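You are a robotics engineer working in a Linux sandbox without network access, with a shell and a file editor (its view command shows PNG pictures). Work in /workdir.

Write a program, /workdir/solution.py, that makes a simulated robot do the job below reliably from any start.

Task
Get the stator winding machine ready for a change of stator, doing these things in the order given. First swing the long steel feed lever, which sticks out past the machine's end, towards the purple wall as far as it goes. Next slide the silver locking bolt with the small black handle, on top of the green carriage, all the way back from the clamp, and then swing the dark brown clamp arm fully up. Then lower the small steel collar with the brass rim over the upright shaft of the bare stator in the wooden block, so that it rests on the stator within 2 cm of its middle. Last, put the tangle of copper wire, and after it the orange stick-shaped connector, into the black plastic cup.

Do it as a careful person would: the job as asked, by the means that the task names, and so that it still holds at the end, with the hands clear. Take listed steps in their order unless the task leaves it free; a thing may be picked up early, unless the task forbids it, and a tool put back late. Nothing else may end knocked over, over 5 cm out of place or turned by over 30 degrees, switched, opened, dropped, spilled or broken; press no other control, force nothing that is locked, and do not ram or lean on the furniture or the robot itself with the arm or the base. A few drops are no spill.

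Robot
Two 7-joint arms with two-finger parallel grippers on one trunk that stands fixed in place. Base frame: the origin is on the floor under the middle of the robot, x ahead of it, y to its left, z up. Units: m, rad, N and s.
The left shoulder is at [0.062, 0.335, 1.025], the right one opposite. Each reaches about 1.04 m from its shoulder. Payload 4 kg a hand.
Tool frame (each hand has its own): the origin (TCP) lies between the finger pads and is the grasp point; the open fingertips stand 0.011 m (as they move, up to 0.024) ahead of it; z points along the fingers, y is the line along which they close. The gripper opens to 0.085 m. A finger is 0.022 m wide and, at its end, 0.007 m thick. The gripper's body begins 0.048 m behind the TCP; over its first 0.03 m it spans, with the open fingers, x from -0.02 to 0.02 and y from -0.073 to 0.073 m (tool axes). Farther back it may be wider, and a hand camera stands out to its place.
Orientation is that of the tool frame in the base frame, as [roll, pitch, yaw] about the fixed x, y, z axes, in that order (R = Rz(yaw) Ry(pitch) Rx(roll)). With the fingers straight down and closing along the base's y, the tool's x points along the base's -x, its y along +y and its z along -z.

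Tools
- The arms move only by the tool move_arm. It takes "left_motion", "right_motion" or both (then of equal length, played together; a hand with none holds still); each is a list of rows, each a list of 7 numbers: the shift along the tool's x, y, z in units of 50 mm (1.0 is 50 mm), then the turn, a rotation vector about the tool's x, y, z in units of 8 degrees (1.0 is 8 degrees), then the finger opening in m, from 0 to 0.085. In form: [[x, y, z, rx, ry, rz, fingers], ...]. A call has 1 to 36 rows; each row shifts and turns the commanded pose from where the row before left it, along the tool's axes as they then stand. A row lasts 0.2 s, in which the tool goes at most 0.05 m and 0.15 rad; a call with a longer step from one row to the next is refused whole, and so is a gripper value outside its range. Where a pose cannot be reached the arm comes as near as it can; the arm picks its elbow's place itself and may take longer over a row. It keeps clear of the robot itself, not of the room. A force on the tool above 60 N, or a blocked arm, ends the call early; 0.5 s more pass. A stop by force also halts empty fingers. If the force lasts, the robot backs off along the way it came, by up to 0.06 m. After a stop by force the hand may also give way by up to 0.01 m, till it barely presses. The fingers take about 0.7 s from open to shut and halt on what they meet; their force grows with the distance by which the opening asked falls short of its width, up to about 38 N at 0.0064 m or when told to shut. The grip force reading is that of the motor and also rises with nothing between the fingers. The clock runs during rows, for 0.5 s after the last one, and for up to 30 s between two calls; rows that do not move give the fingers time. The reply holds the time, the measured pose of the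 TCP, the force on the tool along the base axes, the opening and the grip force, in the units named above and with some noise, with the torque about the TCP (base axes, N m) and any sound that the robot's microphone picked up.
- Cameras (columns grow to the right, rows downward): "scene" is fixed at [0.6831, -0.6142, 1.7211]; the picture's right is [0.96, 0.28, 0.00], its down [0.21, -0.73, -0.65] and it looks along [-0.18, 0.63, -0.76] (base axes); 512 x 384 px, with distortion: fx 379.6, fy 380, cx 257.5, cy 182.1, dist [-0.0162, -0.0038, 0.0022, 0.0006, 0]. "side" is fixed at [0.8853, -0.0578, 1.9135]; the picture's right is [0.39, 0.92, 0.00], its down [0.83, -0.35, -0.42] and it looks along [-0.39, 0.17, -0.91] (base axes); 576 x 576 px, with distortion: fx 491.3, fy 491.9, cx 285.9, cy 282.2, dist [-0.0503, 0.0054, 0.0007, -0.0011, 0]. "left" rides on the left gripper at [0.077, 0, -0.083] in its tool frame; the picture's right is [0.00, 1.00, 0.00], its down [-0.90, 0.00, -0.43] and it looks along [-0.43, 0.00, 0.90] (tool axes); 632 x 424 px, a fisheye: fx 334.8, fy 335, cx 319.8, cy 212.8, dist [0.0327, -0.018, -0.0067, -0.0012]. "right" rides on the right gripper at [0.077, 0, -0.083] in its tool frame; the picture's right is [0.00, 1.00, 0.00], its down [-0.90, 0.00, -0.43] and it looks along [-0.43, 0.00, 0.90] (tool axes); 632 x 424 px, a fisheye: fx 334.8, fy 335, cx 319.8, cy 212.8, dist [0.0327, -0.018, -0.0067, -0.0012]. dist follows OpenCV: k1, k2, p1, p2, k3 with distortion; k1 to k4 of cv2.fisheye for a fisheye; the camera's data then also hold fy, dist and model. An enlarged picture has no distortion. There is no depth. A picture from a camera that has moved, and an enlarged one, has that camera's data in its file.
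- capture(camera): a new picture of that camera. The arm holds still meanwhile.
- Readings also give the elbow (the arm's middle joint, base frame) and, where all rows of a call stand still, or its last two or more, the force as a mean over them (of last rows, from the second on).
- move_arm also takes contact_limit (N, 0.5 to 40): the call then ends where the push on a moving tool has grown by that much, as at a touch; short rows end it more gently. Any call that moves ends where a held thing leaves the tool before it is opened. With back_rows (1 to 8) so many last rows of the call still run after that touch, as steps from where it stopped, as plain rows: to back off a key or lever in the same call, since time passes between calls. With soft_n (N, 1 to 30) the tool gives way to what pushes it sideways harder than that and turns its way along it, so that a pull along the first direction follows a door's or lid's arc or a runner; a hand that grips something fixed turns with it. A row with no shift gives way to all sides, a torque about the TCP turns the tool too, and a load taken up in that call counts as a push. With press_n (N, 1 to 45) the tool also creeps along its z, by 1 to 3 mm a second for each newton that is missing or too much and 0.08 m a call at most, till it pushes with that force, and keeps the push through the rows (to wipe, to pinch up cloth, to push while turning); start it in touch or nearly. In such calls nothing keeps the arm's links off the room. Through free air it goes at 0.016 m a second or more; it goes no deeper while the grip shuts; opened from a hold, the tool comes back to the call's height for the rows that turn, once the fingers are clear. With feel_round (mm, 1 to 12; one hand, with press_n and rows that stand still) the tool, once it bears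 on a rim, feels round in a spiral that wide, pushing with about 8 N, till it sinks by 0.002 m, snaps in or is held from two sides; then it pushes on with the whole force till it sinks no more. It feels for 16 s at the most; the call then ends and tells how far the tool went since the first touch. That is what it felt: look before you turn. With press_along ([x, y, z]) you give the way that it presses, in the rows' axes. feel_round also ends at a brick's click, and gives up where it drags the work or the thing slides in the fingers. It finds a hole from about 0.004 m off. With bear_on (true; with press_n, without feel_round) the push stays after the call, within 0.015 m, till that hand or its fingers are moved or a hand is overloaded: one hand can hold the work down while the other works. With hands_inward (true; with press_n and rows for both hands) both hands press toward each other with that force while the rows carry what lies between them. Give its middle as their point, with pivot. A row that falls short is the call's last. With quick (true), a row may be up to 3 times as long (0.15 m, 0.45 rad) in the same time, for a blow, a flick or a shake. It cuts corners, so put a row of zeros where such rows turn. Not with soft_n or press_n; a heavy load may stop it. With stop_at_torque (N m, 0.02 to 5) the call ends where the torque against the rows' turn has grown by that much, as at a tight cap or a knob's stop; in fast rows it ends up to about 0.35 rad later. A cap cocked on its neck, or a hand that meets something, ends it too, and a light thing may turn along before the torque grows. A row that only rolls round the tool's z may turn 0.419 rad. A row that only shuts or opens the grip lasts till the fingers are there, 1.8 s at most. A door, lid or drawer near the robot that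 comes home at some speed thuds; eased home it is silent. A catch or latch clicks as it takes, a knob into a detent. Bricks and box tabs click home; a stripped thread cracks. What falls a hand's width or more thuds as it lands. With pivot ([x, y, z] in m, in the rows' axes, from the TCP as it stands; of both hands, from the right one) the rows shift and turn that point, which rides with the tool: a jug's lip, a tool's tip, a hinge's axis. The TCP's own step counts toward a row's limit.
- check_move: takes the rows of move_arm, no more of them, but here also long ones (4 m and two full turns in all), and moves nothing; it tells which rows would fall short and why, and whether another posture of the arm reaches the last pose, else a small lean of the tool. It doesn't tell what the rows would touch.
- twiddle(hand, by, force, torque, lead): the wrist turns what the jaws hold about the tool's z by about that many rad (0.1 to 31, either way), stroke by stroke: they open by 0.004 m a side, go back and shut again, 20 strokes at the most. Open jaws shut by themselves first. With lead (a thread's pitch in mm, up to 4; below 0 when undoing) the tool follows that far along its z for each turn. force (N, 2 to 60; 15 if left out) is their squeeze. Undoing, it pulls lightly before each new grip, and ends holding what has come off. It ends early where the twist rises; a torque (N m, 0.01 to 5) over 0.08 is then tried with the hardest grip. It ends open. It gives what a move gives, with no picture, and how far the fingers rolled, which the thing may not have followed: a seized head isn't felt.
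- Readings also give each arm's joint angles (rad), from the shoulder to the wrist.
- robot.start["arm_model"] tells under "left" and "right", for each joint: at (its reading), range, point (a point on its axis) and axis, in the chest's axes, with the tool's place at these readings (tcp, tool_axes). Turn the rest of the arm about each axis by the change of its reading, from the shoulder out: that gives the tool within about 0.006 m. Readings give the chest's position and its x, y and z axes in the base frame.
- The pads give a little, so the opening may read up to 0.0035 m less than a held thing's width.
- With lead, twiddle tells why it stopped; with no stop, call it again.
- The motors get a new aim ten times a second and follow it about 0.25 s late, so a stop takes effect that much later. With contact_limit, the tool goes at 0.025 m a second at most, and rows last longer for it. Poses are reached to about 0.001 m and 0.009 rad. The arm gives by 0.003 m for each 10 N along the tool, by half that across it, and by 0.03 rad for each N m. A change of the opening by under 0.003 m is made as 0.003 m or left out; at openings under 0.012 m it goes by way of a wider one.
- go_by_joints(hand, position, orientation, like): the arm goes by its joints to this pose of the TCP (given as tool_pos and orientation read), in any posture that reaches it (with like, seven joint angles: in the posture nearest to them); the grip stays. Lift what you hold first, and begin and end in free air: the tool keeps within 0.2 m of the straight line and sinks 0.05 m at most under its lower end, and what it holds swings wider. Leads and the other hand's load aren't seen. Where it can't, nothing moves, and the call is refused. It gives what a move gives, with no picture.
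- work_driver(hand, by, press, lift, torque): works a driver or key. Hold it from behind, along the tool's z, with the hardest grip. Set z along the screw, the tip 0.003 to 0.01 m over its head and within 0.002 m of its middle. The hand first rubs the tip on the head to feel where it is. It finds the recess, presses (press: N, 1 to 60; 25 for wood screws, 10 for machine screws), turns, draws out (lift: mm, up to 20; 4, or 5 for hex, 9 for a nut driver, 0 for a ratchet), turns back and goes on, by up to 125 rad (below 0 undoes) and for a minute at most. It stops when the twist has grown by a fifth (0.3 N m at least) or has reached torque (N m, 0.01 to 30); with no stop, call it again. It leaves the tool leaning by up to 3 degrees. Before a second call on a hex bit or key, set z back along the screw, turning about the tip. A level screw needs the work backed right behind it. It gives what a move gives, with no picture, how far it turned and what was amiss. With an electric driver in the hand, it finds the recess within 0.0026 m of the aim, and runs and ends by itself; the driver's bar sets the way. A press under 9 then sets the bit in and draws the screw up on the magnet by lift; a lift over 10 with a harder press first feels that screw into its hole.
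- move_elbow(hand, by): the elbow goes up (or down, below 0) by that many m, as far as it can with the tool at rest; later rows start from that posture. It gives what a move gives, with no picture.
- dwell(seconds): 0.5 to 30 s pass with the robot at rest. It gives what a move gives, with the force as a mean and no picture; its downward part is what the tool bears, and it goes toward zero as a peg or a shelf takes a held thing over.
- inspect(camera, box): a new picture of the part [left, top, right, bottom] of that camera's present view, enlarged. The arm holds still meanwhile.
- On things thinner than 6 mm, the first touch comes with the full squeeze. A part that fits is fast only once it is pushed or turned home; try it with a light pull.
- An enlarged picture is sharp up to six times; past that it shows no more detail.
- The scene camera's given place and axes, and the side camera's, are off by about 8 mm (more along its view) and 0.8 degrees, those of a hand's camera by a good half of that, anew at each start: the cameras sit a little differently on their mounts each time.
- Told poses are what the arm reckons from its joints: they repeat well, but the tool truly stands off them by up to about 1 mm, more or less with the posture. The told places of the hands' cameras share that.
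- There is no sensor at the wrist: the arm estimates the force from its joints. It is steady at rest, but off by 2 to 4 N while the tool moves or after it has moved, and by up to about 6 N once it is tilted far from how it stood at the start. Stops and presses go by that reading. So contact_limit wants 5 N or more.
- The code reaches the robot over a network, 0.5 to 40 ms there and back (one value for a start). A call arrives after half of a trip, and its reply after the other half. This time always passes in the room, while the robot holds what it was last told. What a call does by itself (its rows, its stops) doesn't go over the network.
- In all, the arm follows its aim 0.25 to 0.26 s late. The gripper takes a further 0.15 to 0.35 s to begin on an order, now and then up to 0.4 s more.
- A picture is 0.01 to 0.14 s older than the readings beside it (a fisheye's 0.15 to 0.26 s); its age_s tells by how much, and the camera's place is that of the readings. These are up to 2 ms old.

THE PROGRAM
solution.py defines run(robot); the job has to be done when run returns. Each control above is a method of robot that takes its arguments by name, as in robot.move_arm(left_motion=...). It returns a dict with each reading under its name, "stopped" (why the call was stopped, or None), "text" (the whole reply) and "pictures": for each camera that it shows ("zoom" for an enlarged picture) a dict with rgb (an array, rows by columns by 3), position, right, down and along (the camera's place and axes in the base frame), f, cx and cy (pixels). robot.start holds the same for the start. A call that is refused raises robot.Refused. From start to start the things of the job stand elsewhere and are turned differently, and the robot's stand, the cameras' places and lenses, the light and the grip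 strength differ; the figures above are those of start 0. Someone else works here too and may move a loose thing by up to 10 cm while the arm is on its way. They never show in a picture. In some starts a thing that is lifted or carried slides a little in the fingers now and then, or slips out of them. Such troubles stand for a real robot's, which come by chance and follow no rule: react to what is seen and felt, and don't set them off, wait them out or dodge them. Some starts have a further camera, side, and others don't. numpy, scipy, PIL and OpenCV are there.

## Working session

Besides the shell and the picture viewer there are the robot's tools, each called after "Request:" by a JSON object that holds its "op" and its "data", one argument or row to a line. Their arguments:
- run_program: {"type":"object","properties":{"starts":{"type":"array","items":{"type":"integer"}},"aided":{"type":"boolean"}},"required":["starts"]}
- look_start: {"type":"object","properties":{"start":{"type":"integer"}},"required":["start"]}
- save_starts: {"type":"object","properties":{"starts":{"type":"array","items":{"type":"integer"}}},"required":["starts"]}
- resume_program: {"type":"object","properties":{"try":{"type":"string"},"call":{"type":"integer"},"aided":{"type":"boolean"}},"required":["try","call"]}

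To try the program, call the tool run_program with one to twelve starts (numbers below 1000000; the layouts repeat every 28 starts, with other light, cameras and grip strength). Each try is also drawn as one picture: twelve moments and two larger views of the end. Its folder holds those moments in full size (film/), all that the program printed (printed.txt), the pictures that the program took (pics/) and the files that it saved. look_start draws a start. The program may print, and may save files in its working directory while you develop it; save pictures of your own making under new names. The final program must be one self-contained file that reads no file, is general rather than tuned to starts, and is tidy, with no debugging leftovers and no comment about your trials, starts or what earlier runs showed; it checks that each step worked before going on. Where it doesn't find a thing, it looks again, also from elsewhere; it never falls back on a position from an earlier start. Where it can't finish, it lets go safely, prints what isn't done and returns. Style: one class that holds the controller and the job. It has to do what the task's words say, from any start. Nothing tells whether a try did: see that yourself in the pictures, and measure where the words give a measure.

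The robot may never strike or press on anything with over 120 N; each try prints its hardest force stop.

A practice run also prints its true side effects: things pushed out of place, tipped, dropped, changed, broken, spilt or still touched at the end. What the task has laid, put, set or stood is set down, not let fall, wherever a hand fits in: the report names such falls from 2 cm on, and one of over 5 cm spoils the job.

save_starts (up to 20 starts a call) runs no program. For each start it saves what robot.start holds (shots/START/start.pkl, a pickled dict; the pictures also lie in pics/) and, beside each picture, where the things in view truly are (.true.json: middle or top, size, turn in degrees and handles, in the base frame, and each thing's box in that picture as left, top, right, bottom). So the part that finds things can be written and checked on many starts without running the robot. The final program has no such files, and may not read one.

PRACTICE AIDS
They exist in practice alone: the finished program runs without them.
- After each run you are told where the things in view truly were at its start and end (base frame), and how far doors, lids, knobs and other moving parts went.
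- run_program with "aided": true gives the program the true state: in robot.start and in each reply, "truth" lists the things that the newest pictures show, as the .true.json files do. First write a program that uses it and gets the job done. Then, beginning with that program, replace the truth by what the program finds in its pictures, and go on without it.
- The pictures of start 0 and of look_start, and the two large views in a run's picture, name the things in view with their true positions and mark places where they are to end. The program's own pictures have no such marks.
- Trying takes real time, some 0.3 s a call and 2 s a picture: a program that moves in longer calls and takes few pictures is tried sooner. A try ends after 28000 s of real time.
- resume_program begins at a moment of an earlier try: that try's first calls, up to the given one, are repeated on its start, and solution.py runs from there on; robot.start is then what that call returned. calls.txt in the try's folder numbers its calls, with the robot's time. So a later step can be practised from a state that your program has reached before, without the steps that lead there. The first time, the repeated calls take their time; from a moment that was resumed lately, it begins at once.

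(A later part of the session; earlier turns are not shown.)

```bash
cd /workdir && cat p_see.py
```

```text
def view_of(picture, tool, opening):
    """A hand camera's picture with the camera's data, and the hand's pose and opening."""
    told = Rotation.from_matrix(np.array([picture[key] for key in ("right", "down", "along")]).T).as_matrix()
    return SimpleNamespace(rgb=picture["rgb"], told_axes=told, told_place=np.array(picture["position"]),
                           focal=np.array([picture["f"], picture["fy"]]), dist=np.array(picture["dist"]),
                           centre=np.array([picture["cx"], picture["cy"]]), tool=tool, opening=opening,
                           features=None, tints=None)


def seat_view(view, mount):
    """Place a view's camera, which sits on its mount with this shift and turn."""
    view.place = view.told_place + view.told_axes @ mount[:3]
    view.axes = view.told_axes @ turn(mount[3:])


def project(view, points):
    """The pixels at which a fisheye view shows points."""
    local = (points - view.place) @ view.axes
    out = np.hypot(local[..., :1], local[..., 1:2]) + 1e-9
    angle = np.minimum(np.arctan2(out, local[..., 2:]), 1.3)
    return local[..., :2] / out * angle * np.polyval([*view.dist[::-1], 1], angle ** 2) * view.focal + view.centre


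def sight_lines(view, pixels):
    """The directions (camera frame) in which a fisheye view sees pixels."""
    flat = (pixels - view.centre) / view.focal
    out = angle = np.linalg.norm(flat, axis=-1, keepdims=True)
    for _ in range(6):
        angle = out / np.polyval([*view.dist[::-1], 1], angle ** 2)
    return np.concatenate([unit(flat) * np.sin(angle), np.cos(angle)], -1)


def features_of(view):
    """A view's small SIFT features, as sight lines and descriptors."""
    if view.features is None:
        keys, marks = cv2.SIFT_create(1500, contrastThreshold=0.012).detectAndCompute(
            cv2.cvtColor(view.rgb, cv2.COLOR_RGB2GRAY), None)
        small = [k for k, key in enumerate(keys) if key.size < 10]
        pixels = np.array([keys[k].pt for k in small]).reshape(-1, 2) - 0.25
        marks = marks[small] if small else np.zeros((0, 128))
        view.features = sight_lines(view, pixels), np.sqrt(marks / marks.sum(1, keepdims=True))
    return view.features


def matches(first, second):
    """Pairs of sight lines along which two views see the same spots."""
    (lines, marks), (other_lines, other_marks) = features_of(first), features_of(second)
    if min(len(lines), len(other_lines)) < 2:
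        return lines[:0], lines[:0]
    likeness = marks @ other_marks.T
    planes = unit(np.cross(second.place - first.place, lines @ first.axes.T))
    likeness[np.abs(planes @ second.axes @ other_lines.T) > 0.05] = 0
    partner = likeness.argmax(1)
    runner_up, best = np.partition(likeness, -2, axis=1)[:, -2:].T
    good = (likeness.argmax(0)[partner] == np.arange(len(lines))) & (best > 0.88) & (1 - best < 0.64 * (1 - runner_up))
    return lines[good], other_lines[partner[good]]


def fit_mount(views):
    """Seat a camera's views with the shift and turn on its mount that make them agree, and return those."""
    pairs = [(first, second, *matches(first, second)) for first, second in itertools.combinations(views, 2)
             if np.linalg.norm(first.place - second.place) > 0.02]

    def misses(mount):
        for view in views:
            seat_view(view, mount)
        errors = [np.zeros(0)]
        for first, second, lines, other_lines in pairs:
            base, rays, other_rays = second.place - first.place, lines @ first.axes.T, other_lines @ second.axes.T
            planes, other_planes = np.cross(base, rays), np.cross(base, other_rays)
            errors.append((planes * other_rays).sum(1) / np.sqrt((planes ** 2 + other_planes ** 2).sum(1)))
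        return np.concatenate(errors)

    mount = np.zeros(6)
    for scale in np.geomspace(0.012, 0.0018, 12):
        errors = misses(mount)
        slopes = np.array([(misses(mount + 1e-5 * step) - errors) / 1e-5 for step in np.eye(6)])
        weighted = slopes / (1 + (errors / scale) ** 2) / 0.003 ** 2
        mount -= np.linalg.solve(weighted @ slopes.T + np.diag(MOUNT_SPREAD ** -2),
                                 weighted @ errors + mount / MOUNT_SPREAD ** 2)
    misses(mount)
    return mount


def balanced_tints(rgb):
    """Two hues and the brightness (all logarithmic) of a picture, balanced on the machine's green."""
    shades = np.log(cv2.GaussianBlur(rgb.astype(np.float32), (0, 0), 0.6) + 8)
    tints = np.dstack([shades[..., :2] - shades[..., 1:], shades.max(2)])
    green = tints[tints[..., 1] - tints[..., 0] > 0.35]
    if len(green) > 5000:
        tints += MACHINE_GREEN - np.median(green, 0)
    return tints


def tints_at(view, pixels):
    """A view's tints at pixels; NaN where the hand is in the way."""
    if view.tints is None:
        view.tints = balanced_tints(view.rgb)
        balls = hand_balls(view.opening, 9)
        balls = balls[(balls[:, 2] > -0.085) & (balls[:, 3] < 0.022)]
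        middles = view.tool[:3] + balls[:, :3] @ axes_of(view.tool).T
        sizes = view.focal[0] * (balls[:, 3] + 0.001) / np.linalg.norm(middles - view.place, axis=1)
        for pixel, size in zip(project(view, middles), sizes):
            cv2.circle(view.tints, np.round(pixel).astype(int).tolist(), int(size) + 1, (np.nan,) * 3, -1)
    return cv2.remap(view.tints, pixels.astype(np.float32), None, cv2.INTER_LINEAR, borderValue=(np.nan,) * 3)


def likeness(tints, paint):
    """How much tints look like a paint, from 0 to 1."""
    middle, spread = np.array(PAINTS[paint], np.float32)
    return 1 / (1 + (((tints - middle) / spread) ** 2).sum(-1) ** 2)


def stroke(corners, count, tube=0.0):
    """Samples of an outline through corners: place, direction and the radius of a tube round it.
    Seen from the camera, the inside lies to the left."""
    corners = np.asarray(corners, float)
    spans = np.diff(corners, axis=0)
    places = corners[:-1, None] + ((np.arange(count) + 0.5) / count)[:, None] * spans[:, None]
    return np.column_stack([places.reshape(-1, 3), np.repeat(unit(spans), count, 0), np.full(len(spans) * count, tube)])


def rod(start, end, radius, count=8):
    return stroke([start, end, start], count, radius)


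def ring(middle, radius, count=24, tube=0.0):
    """Samples of a level circle; with a radius below zero its inside and outside change places."""
    angles = np.arange(count) * 2 * np.pi / count
    return np.column_stack([middle + radius * level(angles), level(angles + np.pi / 2), np.full(count, tube)])


def oval(length, width, height):
    return stroke(level(np.linspace(0, 2 * np.pi, 25)) * [length / 2, width / 2, 0] + height * UP, 1)


def slab(length, width, height, count, tube=0.0):
    """Samples of a level rectangle about the origin."""
    return stroke(np.array([[1, 1, 1], [-1, 1, 1], [-1, -1, 1], [1, -1, 1], [1, 1, 1]]) * [length / 2, width / 2, height],
                  count, tube)


def placed(shape, place, axes=np.eye(3)):
    """A shape, which is a list of strokes with their paints, turned and then shifted."""
    return [(inside, outside, np.column_stack([samples[:, :3] @ axes.T + place, samples[:, 3:6] @ axes.T, samples[:, 6]]))
            for inside, outside, samples in shape]


def contrasts(view, shape, places, axes, reach):
    """How well each sample of a shape stands out in a view, for several places and turns of it.
    The picture is probed up to reach pixels to both sides of the outline."""
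    samples = np.vstack([part[2] for part in shape])
    turned = np.swapaxes(axes, 1, 2)
    middles = places[:, None] + samples[:, :3] @ turned
    sights = middles - view.place
    outward = unit(np.cross(sights, samples[:, 3:6] @ turned))
    pixels = 1.2 + (reach - 1.2) * (np.arange(len(samples)) * 0.618 % 1)
    aside = np.linalg.norm(sights, axis=-1) / view.focal[0] * pixels
    tube = samples[:, 6]
    inner, outer = (tints_at(view, project(view, middles + offset[..., None] * outward))
                    for offset in (np.where(tube > 0, np.maximum(tube - aside, 0), -aside), tube + aside))
    ends = np.cumsum([len(part[2]) for part in shape])[:-1]
    values = []
    for (inside, outside, _), within, without in zip(shape, np.split(inner, ends, 1), np.split(outer, ends, 1)):
        if inside:
            values.append(likeness(within, inside) - likeness(without, inside))
        elif outside:
            values.append(likeness(without, outside) - likeness(within, outside))
        else:
            step = np.linalg.norm((within - without) * [2, 2, 1], axis=-1)
            values.append(step / (step + 0.35))
    return np.hstack(values)


def showing(views, shape, places, axes, reach):
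    """How well each view shows a shape, for several places and turns of it."""
    values = np.array([contrasts(view, shape, places, axes, reach) for view in views])
    return np.nansum(values, -1) / np.maximum(np.isfinite(values).sum(-1), 0.7 * values.shape[-1])


def better_half(values):
    """The mean over the better half of the views (two at least), as a thing may be hidden in the others."""
    return np.sort(values, 0)[-max(2, len(values) // 2):].mean(0)


def climb(score, start, steps, reaches):
    """Better a few numbers by a pattern search, with shorter steps as the probes' reach shrinks."""
    moves = grid(*[(0, -1, 1) if step else (0,) for step in steps]) * steps
    moves = moves[np.count_nonzero(moves, 1) <= 2]
    best = np.array(start, float)
    for stage, reach in enumerate(reaches):
        for _ in range(6):
            options = best + moves / 2 ** stage
            choice = np.argmax(score(options, reach))
            best = options[choice]
            if choice == 0:
                break
    return best


def lever_shape(angle):
    plate = np.column_stack([LEVER_PLATE, np.full(5, 0.0835)])
    bar = np.outer([0.09, 0.29], level(LEVER_IN)) + LEVER_HEIGHT * UP
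    return placed([(None, "green", np.vstack([stroke(plate[:3], 10), stroke(plate[3:], 10)])),
                   ("brown", None, np.vstack([ring([0, 0, 0.086], 0.0135, 16), ring([0.0355, 0.066, 0.086], 0.0085, 12)])),
                   (None, None, rod(*bar, 0.0105, 16))], 0, turn((angle - LEVER_IN) * UP))


def bed_shape():
    """The parts of the machine that don't move."""
    (front, _), (back, side) = BED
    screws = ((0.2408, 0.133, 0.024), (0.3305, 0.133, 0.024), (0.2405, 0.017, 0.024), (0.1085, 0.075, 0.08))
    return [("green", None, stroke([(0.4, side, 0), (front, side, 0), (front, back, 0)], 10)),
            (None, "green", np.vstack([rod((0.137, 0.075, 0.057), (0.165, 0.075, 0.057), 0.01, 6),
                                       rod((0.245, 0.2265, 0.033), (0.372, 0.2265, 0.033), 0.0042, 12),
                                       ring([0.32, 0.254, 0.011], 0.009, 10),
                                       *[ring(screw, 0.0033, 10) for screw in screws]]))]


def bolt_shape(slide):
    peg = BOLT_PEG - [slide, 0, 0]
    return [(None, None, np.vstack([rod(peg - 0.017 * UP, peg + 0.006 * UP, 0.005),
                                    rod(peg + [0, 0, -0.024], peg + [0.08, 0, -0.024], 0.0055)])),
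            ("black", None, rod(peg - 0.017 * UP, peg + 0.006 * UP, 0.0045))]


def clamp_shape(angle):
    knob = clamp_peg(angle)
    peg = rod(knob - [0, 0.028, 0], knob + [0, 0.009, 0], 0.0055)
    hinge = np.array([CLAMP_HINGE[0], 0.1085, CLAMP_HINGE[2]])
    return [(None, None, peg), ("black", None, peg), (None, "green", rod(hinge, hinge + knob - CLAMP_HINGE, 0.005))]


def collar_shape(outside):
    top, rim = (COLLAR_HEIGHT / 2 - 0.0004) * UP, (RIM_HEIGHT - COLLAR_HEIGHT / 2) * UP
    return [("brass", None, ring(rim, RIM_RADIUS, 32)), (None, outside, ring(rim, RIM_RADIUS + 0.0003, 32)),
            ("steel", None, np.vstack([ring(top, 0.0122, 32), ring(top, -0.008, 32)]))]


def held_collar_shape():
    shape = collar_shape("brown")
    return shape + [(None, None, shape[-1][2])]


def shaft_shape():
    return [(None, None, np.vstack([ring(0 * UP, SHAFT_RADIUS), ring(0 * UP, 0.004)]))]


def stator_shape():
    liners = (STATOR_FACE + 0.002) * UP
    return [("brown", None, ring(STATOR_FACE * UP, STATOR_RADIUS, 40)),
            ("white", None, np.vstack([ring(liners, 0.0538, 37), ring(liners, -0.0348, 37)])),
            *placed(shaft_shape(), SHAFT_TOP * UP)]


def stand_shape():
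    edges = np.vstack([slab(*STAND_SIZE, 10), slab(*STAND_SIZE[:2], 0, 6)])
    return [(None, None, edges), (None, "green", edges)]


def cup_shape():
    rim = ring(CUP_HEIGHT * UP, CUP_RADIUS + 0.0007, 36)
    return [("black", None, rim), (None, "green", rim)]


def wire_shape():
    inner, outer = oval(0.0244, 0.0164, 0.002), oval(0.0296, 0.019, 0.0015)
    return placed([("copper", None, np.vstack([inner, outer])), (None, None, outer)], 0, turn(-0.4 * UP))


def connector_shape():
    ends = [stroke([[x, -y, 0], [x, y, 0]], 4) for x, y in ((0.0275, 0.005), (-0.0275, -0.005))]
    return [("orange", None, np.vstack([rod([-0.026, 0, 0], [0.026, 0, 0], 0.006, 12), *ends]))]


def tip_shape():
    tip = rod([-0.037, 0, 0], [-0.029, 0, 0], 0.0035, 6)
    return [("black", None, tip), (None, None, tip)]


def kind(shape, paint, paint_height, size, enough, middle=0.0, headings=(0,), detail=None, turns=(0,)):
    """What is known of a loose thing: its outline, its paint and how high and how large that shows, the
    least fit that convinces, the height of its middle, the headings to try, and a detail that settles them."""
    return SimpleNamespace(shape=shape, paint=paint, paint_height=paint_height, size=size, enough=enough,
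                           middle=middle, headings=np.radians(headings), detail=detail, turns=np.radians(turns))


KINDS = {
    "stator": kind(stator_shape(), "brown", STATOR_FACE, 0.04, 0.3, detail=stand_shape(), turns=range(180)),
    "cup": kind(cup_shape(), "black", 0.03, 0.025, 0.3),
    "collar": kind(collar_shape("green"), "brass", RIM_HEIGHT, 0.011, 0.35, COLLAR_HEIGHT / 2),
    "connector": kind(connector_shape(), "orange", CONNECTOR_RADIUS, 0.009, 0.48, CONNECTOR_RADIUS,
                      range(0, 180, 15), tip_shape(), (0, 180)),
    "wire": kind(wire_shape(), "copper", 0.007, 0.007, 0.44, WIRE_SIZE[2] / 2, range(0, 180, 20)),
}

# The machine's moving parts: the hand that works each, where to look, its outline, its settings and its far stop.
PARTS = {
    "lever": SimpleNamespace(hand="right", spot=(-0.05, 0.02, 0.1), shape_at=lever_shape,
                             settings=np.radians(np.arange(140, 216, 0.5)), stop=LEVER_OUT, slack=0.03),
    "bolt": SimpleNamespace(hand="left", spot=(0.25, 0.12, 0.2), shape_at=bolt_shape,
                            settings=np.arange(-0.003, 0.06, 0.001), stop=BOLT_TRAVEL, slack=0.004),
    "clamp": SimpleNamespace(hand="left", spot=(0.28, 0.13, 0.21), shape_at=clamp_shape,
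                             settings=np.radians(np.arange(4, 131, 1.5)), stop=CLAMP_UP, slack=0.11),
}
```

```bash
cd /workdir && cat p_dev.py build.py ed.py job.py t6.py t7.py t8.py t2.py t3.py summ.py
```

```text
import pickle, traceback, time, sys
import builtins
LOG = open('log.txt', 'w')
def log(*a): builtins.print(*a, file=LOG, flush=True)
def print(*a): log(*a); builtins.print(*a)
np.set_printoptions(suppress=True, precision=4, linewidth=200)
KEY = {'stator': 'wooden stator stand', 'cup': 'fan canopy', 'collar': 'shaft spacer collar', 'wire': 'copper wire wad', 'connector': 'orange lead connector'}


class Spy:
    def __init__(s, robot):
        s._r = robot; s.start = robot.start; s.Refused = robot.Refused; s.truth = {}; s.last = None; s.n = 0
        s.note(robot.start.get('truth'))
    def note(s, t):
        if isinstance(t, dict): t = t.get('things')
        s.last = t
        for x in t or []: s.truth[x['name']] = x
    def __getattr__(s, name):
        def call(**kw):
            try: r = getattr(s._r, name)(**kw)
            except s.Refused as e: log('REFUSED', name, e); raise
            s.n += 1
            if name == 'capture': s.note(r.get('truth'))
            if name in ('move_arm', 'go_by_joints'):
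                h = kw.get('hand') or ('left' if 'left_motion' in kw else 'right')
                odd = [k for k in r if ' ' in k and 'joint' not in k and 'chest' not in k and 'mean force' not in k and 'stop' not in k]
                log(f"  [{s.n}] t{r['time_s']:.0f} {h[0]} n{len(kw.get(h + '_motion', []))} {r[h + '_tool_pos']} F{r[h + '_ft_force']} o{r[h + '_opening']} g{r[h + '_gripper_force']} q{np.round(r[h + '_joint angles'], 1).tolist()}",
                      str(r['stopped'] or '')[:75], r.get('heard') or '', odd or '')
            elif r.get('heard'): log(f"  [{s.n}] {name}", r.get('heard'))
            return r
        return call


def brief(x):
    if isinstance(x, SimpleNamespace):
        if hasattr(x, 'cost'): return f"<{x.hand} {np.round(x.way[0], 3).tolist()} o{x.opening:.3f} gap{x.gap * 1e3:.1f} c{x.cost * 1e3:.1f} pull{x.pull}>"
        if hasattr(x, 'quality'): return f"<{x.kind[:1]}{x.place} h{np.degrees(x.heading):.0f} q{x.quality:.2f}>"
    if isinstance(x, tuple): return ' '.join(map(brief, x))
    if isinstance(x, float): return f'{x:.4f}'
    if isinstance(x, np.ndarray) and x.ndim > 1: return 'ok'
    return str(x)


class Dev(StatorChange):
    views = []
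    def snap(self, hand):
        v = super().snap(hand); self.views.append(v)
        f = sys._getframe(1); tags = []
        while f and len(tags) < 4:
            if f.f_code.co_name[0] != '<' and f.f_code.co_name != 'traced': tags.append(f.f_code.co_name + (':' + f.f_locals['name'] if isinstance(f.f_locals.get('name'), str) else ''))
            f = f.f_back
        v.hand = hand; v.tag = tags; v.truth = self.robot.last; v.call = self.robot.n; v.held = self.held.name if self.held else None
        log(f"  [{self.robot.n}] snap {len(self.views) - 1} {hand} {tags[:3]}")
        return v
    def told(self, name):
        t = self.robot.truth.get(KEY.get(name)) or self.robot.truth.get({'lever': 'feed lever', 'bolt': 'clamp locking bolt', 'clamp': 'shaft clamp'}.get(name))
        if not t: return ''
        if name not in KEY: return f"TRUE {t['now']}"
        e = f" err{((self.things[name].place - t['centre']) * 1000).round(1)}" if name in self.things else ''
        return f"TRUE {t['centre']} yaw{t['yaw']} tilt{t['tilt']}{e}"
    def dump(self):
        pickle.dump(dict(views=[{k: x for k, x in vars(v).items() if k not in ('rgb', 'features', 'tints')} for v in self.views], mount=self.mount, machine=vars(self.machine),
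                         start={k: x for k, x in self.robot.start.items() if k != 'pictures'}), open('meta.pkl', 'wb'))


def trace(fn):
    def traced(self, *a, **kw):
        r = getattr(StatorChange, fn)(self, *a, **kw)
        name = next((x for x in a if isinstance(x, str) and x not in HANDS), '')
        if fn == 'fit_thing' and len(a[0]) > 1: return r
        log('*', fn, name, brief(r), brief(self.things.get(name, '')) if fn == 'find' else '', self.told(name) if fn in ('find', 'confirm', 'read_part') else '',
            (self.machine.origin, np.degrees(bearing(self.machine.axes[:, 0])).round(2)) if 'machine' in fn else '')
        return r
    setattr(Dev, fn, traced)
for fn in 'guess_machine fit_machine read_part find confirm fit_thing fit_rings plan_take watch drag take holding sight_shaft thread_collar seat_collar collar_is_on put_back straddle'.split(): trace(fn)


def run(robot):
    job = Dev(Spy(robot))
    t = time.process_time()
    try:
        job.run()
    except Exception:
        print(traceback.format_exc())
    log('cpu', time.process_time() - t)
    job.dump()
import sys,os
mode=sys.argv[1]
parts=['p_head','p_see','p_init','p_plan','p_move']+(['p_find'] if os.path.exists('p_find.py') else [])+['p_job']
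src=''.join(open(p+'.py').read() for p in parts)
if mode=='final':src+='\n\ndef run(robot):\n    StatorChange(robot).run()\n'
else:src+=f'\n\nMODE = {mode!r}\n'+open('p_dev.py').read()
compile(src,'solution.py','exec')
open(sys.argv[2] if len(sys.argv)>2 else 'solution.py','w').write(src)
def sub(f,a,b):
    s=open(f).read();assert s.count(a)==1,(f,a,s.count(a));open(f,'w').write(s.replace(a,b))
def cut(f,a,z,b):
    """replace from a up to (not including) z"""
    s=open(f).read();assert s.count(a)==1,(f,a,s.count(a));i=s.index(a);j=s.index(z,i+1) if z else len(s);open(f,'w').write(s[:i]+b+s[j:])
import os
exec(''.join(open(p+'.py').read() for p in ['p_head','p_see','p_init','p_plan','p_move','p_find']))
from data import *
from mont import mont
import env
from env import RUNS,origin,AX,crop,orth,cload
def log(*a):pass
def blank():
    J=StatorChange.__new__(StatorChange);J.machine=SimpleNamespace(lever=LEVER_IN,bolt=0.0,clamp=CLAMP_DOWN);J.things={};J.held=None;J.shunned=[];return J
def draw(v,shape,place,axes,X=None,size=0.1,n=240):
    X=place if X is None else X
    im=crop(v,X,size,n);d=unit(X-v.place);a=unit(np.cross(v.axes[:,1],d));b=np.cross(d,a)
    for _,_,s in placed(shape,place,axes):
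        P=s[:,:3]+s[:,6:]*unit(np.cross(s[:,:3]-v.place,s[:,3:6]));r=P-v.place;r=r*(np.linalg.norm(X-v.place)/(r@d))[:,None]
        for p in np.stack([r@a,r@b],1)/size*(n-1)+(n-1)/2:cv2.circle(im,tuple(np.round(p*16).astype(int).tolist()),12,(0,255,255),-1,cv2.LINE_AA,4)
    return im
import re,functools
NEW=sorted(d[5:] for d in glob.glob('runs/0*') if d[5:8]>='025' and os.path.exists(d+'/meta.pkl'))
KEY={'stator':'wooden stator stand','cup':'fan canopy','collar':'shaft spacer collar','wire':'copper wire wad','connector':'orange lead connector'}
@functools.lru_cache(2)
def mload(r):
    V,S=load(r+'/');m=pickle.load(open(f'runs/{r}/meta.pkl','rb'));J=blank();J.machine=SimpleNamespace(**m['machine']);J.state=S;J.mount=m['mount']
    J.arms={h:J.read_arm(h) for h in HANDS}
    for v in V:seat_view(v,m['mount'][v.hand])
    return V,J
def layout(s):
    S=pickle.load(open(f'shots/{s}/start.pkl','rb'));import json
    T={}
    for f in glob.glob(f'shots/{s}/pics/*.true.json'):
        d=json.load(open(f));d=d['things'] if isinstance(d,dict) else d
        for t in d:T[t['name']]=t
    J=blank();J.state=S;J.arms={h:J.read_arm(h) for h in HANDS};J.aim={h:J.measured(h) for h in HANDS};J.grip=dict.fromkeys(HANDS,0.05)
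    J.machine=SimpleNamespace(origin=np.array(T['feed lever']['pivot'][:2]+[0.85]),axes=AX,lever=LEVER_OUT,bolt=BOLT_TRAVEL,clamp=CLAMP_UP)
    for n,k in KEY.items():
        t=T.get(k) or T['canopy black'];p=np.array(t.get('centre') or t['top']);p[2]=0.85+KINDS[n].middle
        J.things[n]=SimpleNamespace(kind=n,place=p,heading=np.radians(t['yaw']+(90 if n=='connector' else 0)))
    return J
def nearest(J,pose,opening,spare=(),n=4):
    balls=hand_balls(opening);P=pose[:3]+balls[:,:3]@axes_of(pose).T;g=J.free_space(P,spare,0.007*(balls[:,3]<0.005))-balls[:,3]
    for k in np.argsort(g)[:n]:print('  gap %.1f'%(g[k]*1e3),'ball',np.round(balls[k]*1e3),'at',np.round(J.to_machine(P[k])*1e3))
from t2 import *
def put(s,u,v,h=0):
    w=layout(s);del w.things['collar'],w.things['wire'];w.things['connector'].place=w.to_base([u,v,0.0065]);w.things['connector'].heading=np.pi/4+h;return w
def press(w,hand,spin,opening):
    th=w.things['connector']
    def build(heading,tilt,sp,ahead,op,*retreat):
        axes=leaning(heading,tilt,sp);op=np.abs(op)*1;sg=np.where(axes[:,2,1]>0,-1,1)
        tip=np.stack([0*op,sg*(op/2+0.0035)*(op>0),finger_tip(op)],1);C=grid((-0.011,0.011),(-0.0035,0.0035),(0,))
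        low=((C@np.swapaxes(axes,1,2))[...,2]).min(1)
        poses=pose_of(th.place+0.0065*UP+ahead[:,None]*level(th.heading)-np.einsum('nij,nj->ni',axes,tip)-low[:,None]*UP,axes)
        shifts,odd=retreating(heading,tilt,*retreat)
        return shifted(poses[:,None],shifts),odd/2+0.001*tilt,op
    return w.choose(hand,build,[(-4,4),(0,1.5),(-spin,spin),(-0.023,0.022),(0,opening),*RETREAT_BOUNDS],'connector')
def d2(g):
    if not g:return '     -      '
    p=g.way[0];return f"{g.hand[0]}{wrap(bearing(p[3:5])-np.pi/4)*57.3:4.0f}/{np.linalg.norm(p[3:5])*57.3:2.0f}/{wrap(p[5]-bearing(p[3:5]))*57.3:4.0f} o{g.opening*1e3:.0f} g{g.gap*1e3:.0f}"
def go(a):
    w=put(*a);o=f'{a} '
    for spin,op in((0,0),(2,0),(2,0.085)):
        P=[p for p in(press(w,h,spin,op) for h in HANDS) if p];o+=' | '+d2(min(P,key=lambda p:p.cost,default=None))
    return o
if __name__=='__main__':
    with mp.Pool(2) as P:
        for l in P.imap(go,[(s,u,v) for s in(19,20,17) for u in(-0.015,0.01) for v in(0.04,0.057,0.075,0.092)]):print(l,flush=True)
from t6 import *
def d3(g):return d2(g)+(f' c{g.cost*1e3:.0f} {(g.pull@AX*1000)[:2].round() if g.pull is not None else ""}' if g else '')
def go(a):
    w=put(*a);t=time.time()
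    return f'{a} '+d3(w.plan_take('connector'))+' %.0fs'%(time.time()-t)
if __name__=='__main__':
    with mp.Pool(2) as P:
        for l in P.imap(go,[(s,u,v) for s in(19,20,17) for u in(-0.01,0.015) for v in(0.04,0.057,0.075,0.092)]):print(l,flush=True)
from t6 import *
import job,sys
def d3(g):return d2(g)+(f' c{g.cost*1e3:.0f} {(g.pull@AX*1000)[:2].round() if g.pull is not None else ""} a{g.numbers[6]*1e3:.0f}' if g else '')
def go(a):
    w=put(*a);t=time.time();G=SimpleNamespace(cost=0,pull=AX@[-0.075-a[1],0.075-a[2],0])
    return f'{a} '+' | '.join(d3(w.plan_drag(h,'connector',G)) for h in HANDS)+' %.0fs'%(time.time()-t)
CASES=[(s,u,v) for s in(19,20,17) for u in(0.0,0.018) for v in(0.035,0.048,0.06)]
if __name__=='__main__':
    with mp.Pool(2) as P:
        for l in P.imap(go,CASES):print(l,flush=True)
from job import *
import time,multiprocessing as mp
def desc(g):
    p=g.way[0];t=np.linalg.norm(p[3:5])*np.sign(p[3:5]@level(p[5])[:2])
    return f"{g.hand[0]} h{wrap(p[5]-np.pi/4)*57.3:.0f} t{t*57.3:.0f} o{g.opening*1e3:.0f} g{g.gap*1e3:.0f} c{g.cost*1e3:.0f}"
def tell(w,name):
    out=''
    for _ in range(3):
        g=w.plan_take(name)
        if not g:return out+f' | {name[:4]} NONE'
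        if g.pull is None:break
        out+=f' | DRAG {desc(g)} {(g.pull@w.machine.axes*1000)[:2].round()}';w.things[name].place=w.things[name].place+g.pull
    else:return out+' ENDLESS'
    H=w.hold_on(name,g.hand,g.way[0],BODIES[name].width);del w.things[name];D=w.plan_seat(H) if name=="collar" else w.plan_drop(H)
    return out+f' | {name[:4]} {desc(g)} -> '+(desc(D) if D else 'NONE')
def one(s):
    w=layout(s);t=time.time()
    return ' '.join([str(s),*[tell(w,n) for n in('collar','wire','connector')],'%.0fs'%(time.time()-t)])
if __name__=='__main__':
    with mp.Pool(2) as P:print('\n'.join(P.map(one,(5,6,10,11,13,14,18,20,23,24))))
from t2 import *
import sys
def case(k):
    rng=np.random.default_rng(k);s=int(rng.integers(28));w=layout(s);name=('collar','wire','connector')[k%3]
    for n in('collar','wire'):
        if n==name:break
        del w.things[n]
    p0=w.things[name].place
    while 1:
        w.things[name].place=p0+rng.uniform(0.03,0.1)*level(rng.uniform(0,6.3));B=w.body_of(name);L=w.to_machine(B[:,:3])
        if (w.free_space(B[:,:3],(name,),1.0)-B[:,3]).min()>0.006 and block_distance(L,BED+((-1,1),)).max()<-0.01 and not w.in_cup(w.things[name].place):break
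    return s,w,name
def go(k):
    s,w,name=case(k);t=time.time();at=(w.to_machine(w.things[name].place)[:2]*1000).round();h=np.degrees(w.things[name].heading-np.pi/4).round()
    return f'{k} s{s} {at} h{h}'+tell(w,name)+' %.0fs'%(time.time()-t)
if __name__=='__main__':
    K=[int(x) for x in sys.argv[1:]];K=range(*K) if len(K)==2 else K
    with mp.Pool(2) as P:
        for l in P.imap(go,K):print(l,flush=True)
import sys,glob,re
for d in sorted(sum((glob.glob(f'runs/{a}*') for a in sys.argv[1:]),[]),key=lambda d:(d[:8],int(d.split('start')[1]))):
    try:L=open(d+'/log.txt').read().split('\n')
    except Exception:continue
    o=[]
    for l in L:
        w=l.split()
        if not w:continue
        if w[0]=='*':
            f=w[1];q=re.search(r' q(-?\d\.\d\d)>',l)
            if f=='fit_machine':o.append('M'+w[2][1:4])
            elif f=='read_part':o.append(w[2][0].upper()+w[4][1:4])
            elif f=='find':o.append(w[2][:3]+(q[1][:3] if q and w[3]=='True' else '-NO'))
            elif f=='fit_thing':o.append("~"+q[1][:3])
            elif f=='confirm' and w[3]=='False':o.append('GONE')
            elif f=='straddle' and w[3]=='False':o.append('NOGRIP')
            elif f=='plan_take':o.append('|'+w[2][:3]+w[3][1]);taps=0
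            elif f=='drag':o.append('DRAG')
            elif f=='take':o.append('ok' if w[3]=='True' else 'no')
            elif f=='holding' and w[2]=='False':o.append('LOST')
            elif f=='fit_rings':o.append('r'+w[-1][1:4]);taps=0
            elif f=='thread_collar':o.append(f'taps{taps}'+('' if w[2]=='True' else 'FAIL'))
            elif f in('seat_collar','collar_is_on') and w[2]=='False':o.append('NOT'+f)
            elif f=='put_back':o.append('BACK')
        elif w[0][0]=='[':
            if 'force on the tool change' in l:taps=locals().get('taps',0)+1
            elif 'stopped' in l or 'ended' in l:o.append('!'+w[0]+('blocked' if 'blocked' in l else 'left' if 'left the' in l else l[l.index('stopped'):][:70]))
            if 'thud' in l:o.append('THUD'+w[0])
            if 'reach' in l:o.append('REACH'+w[0])
        elif w[0]!='cpu':o.append('<<'+l[:100]+'>>')
    print(d[5:],' '.join(o))
```

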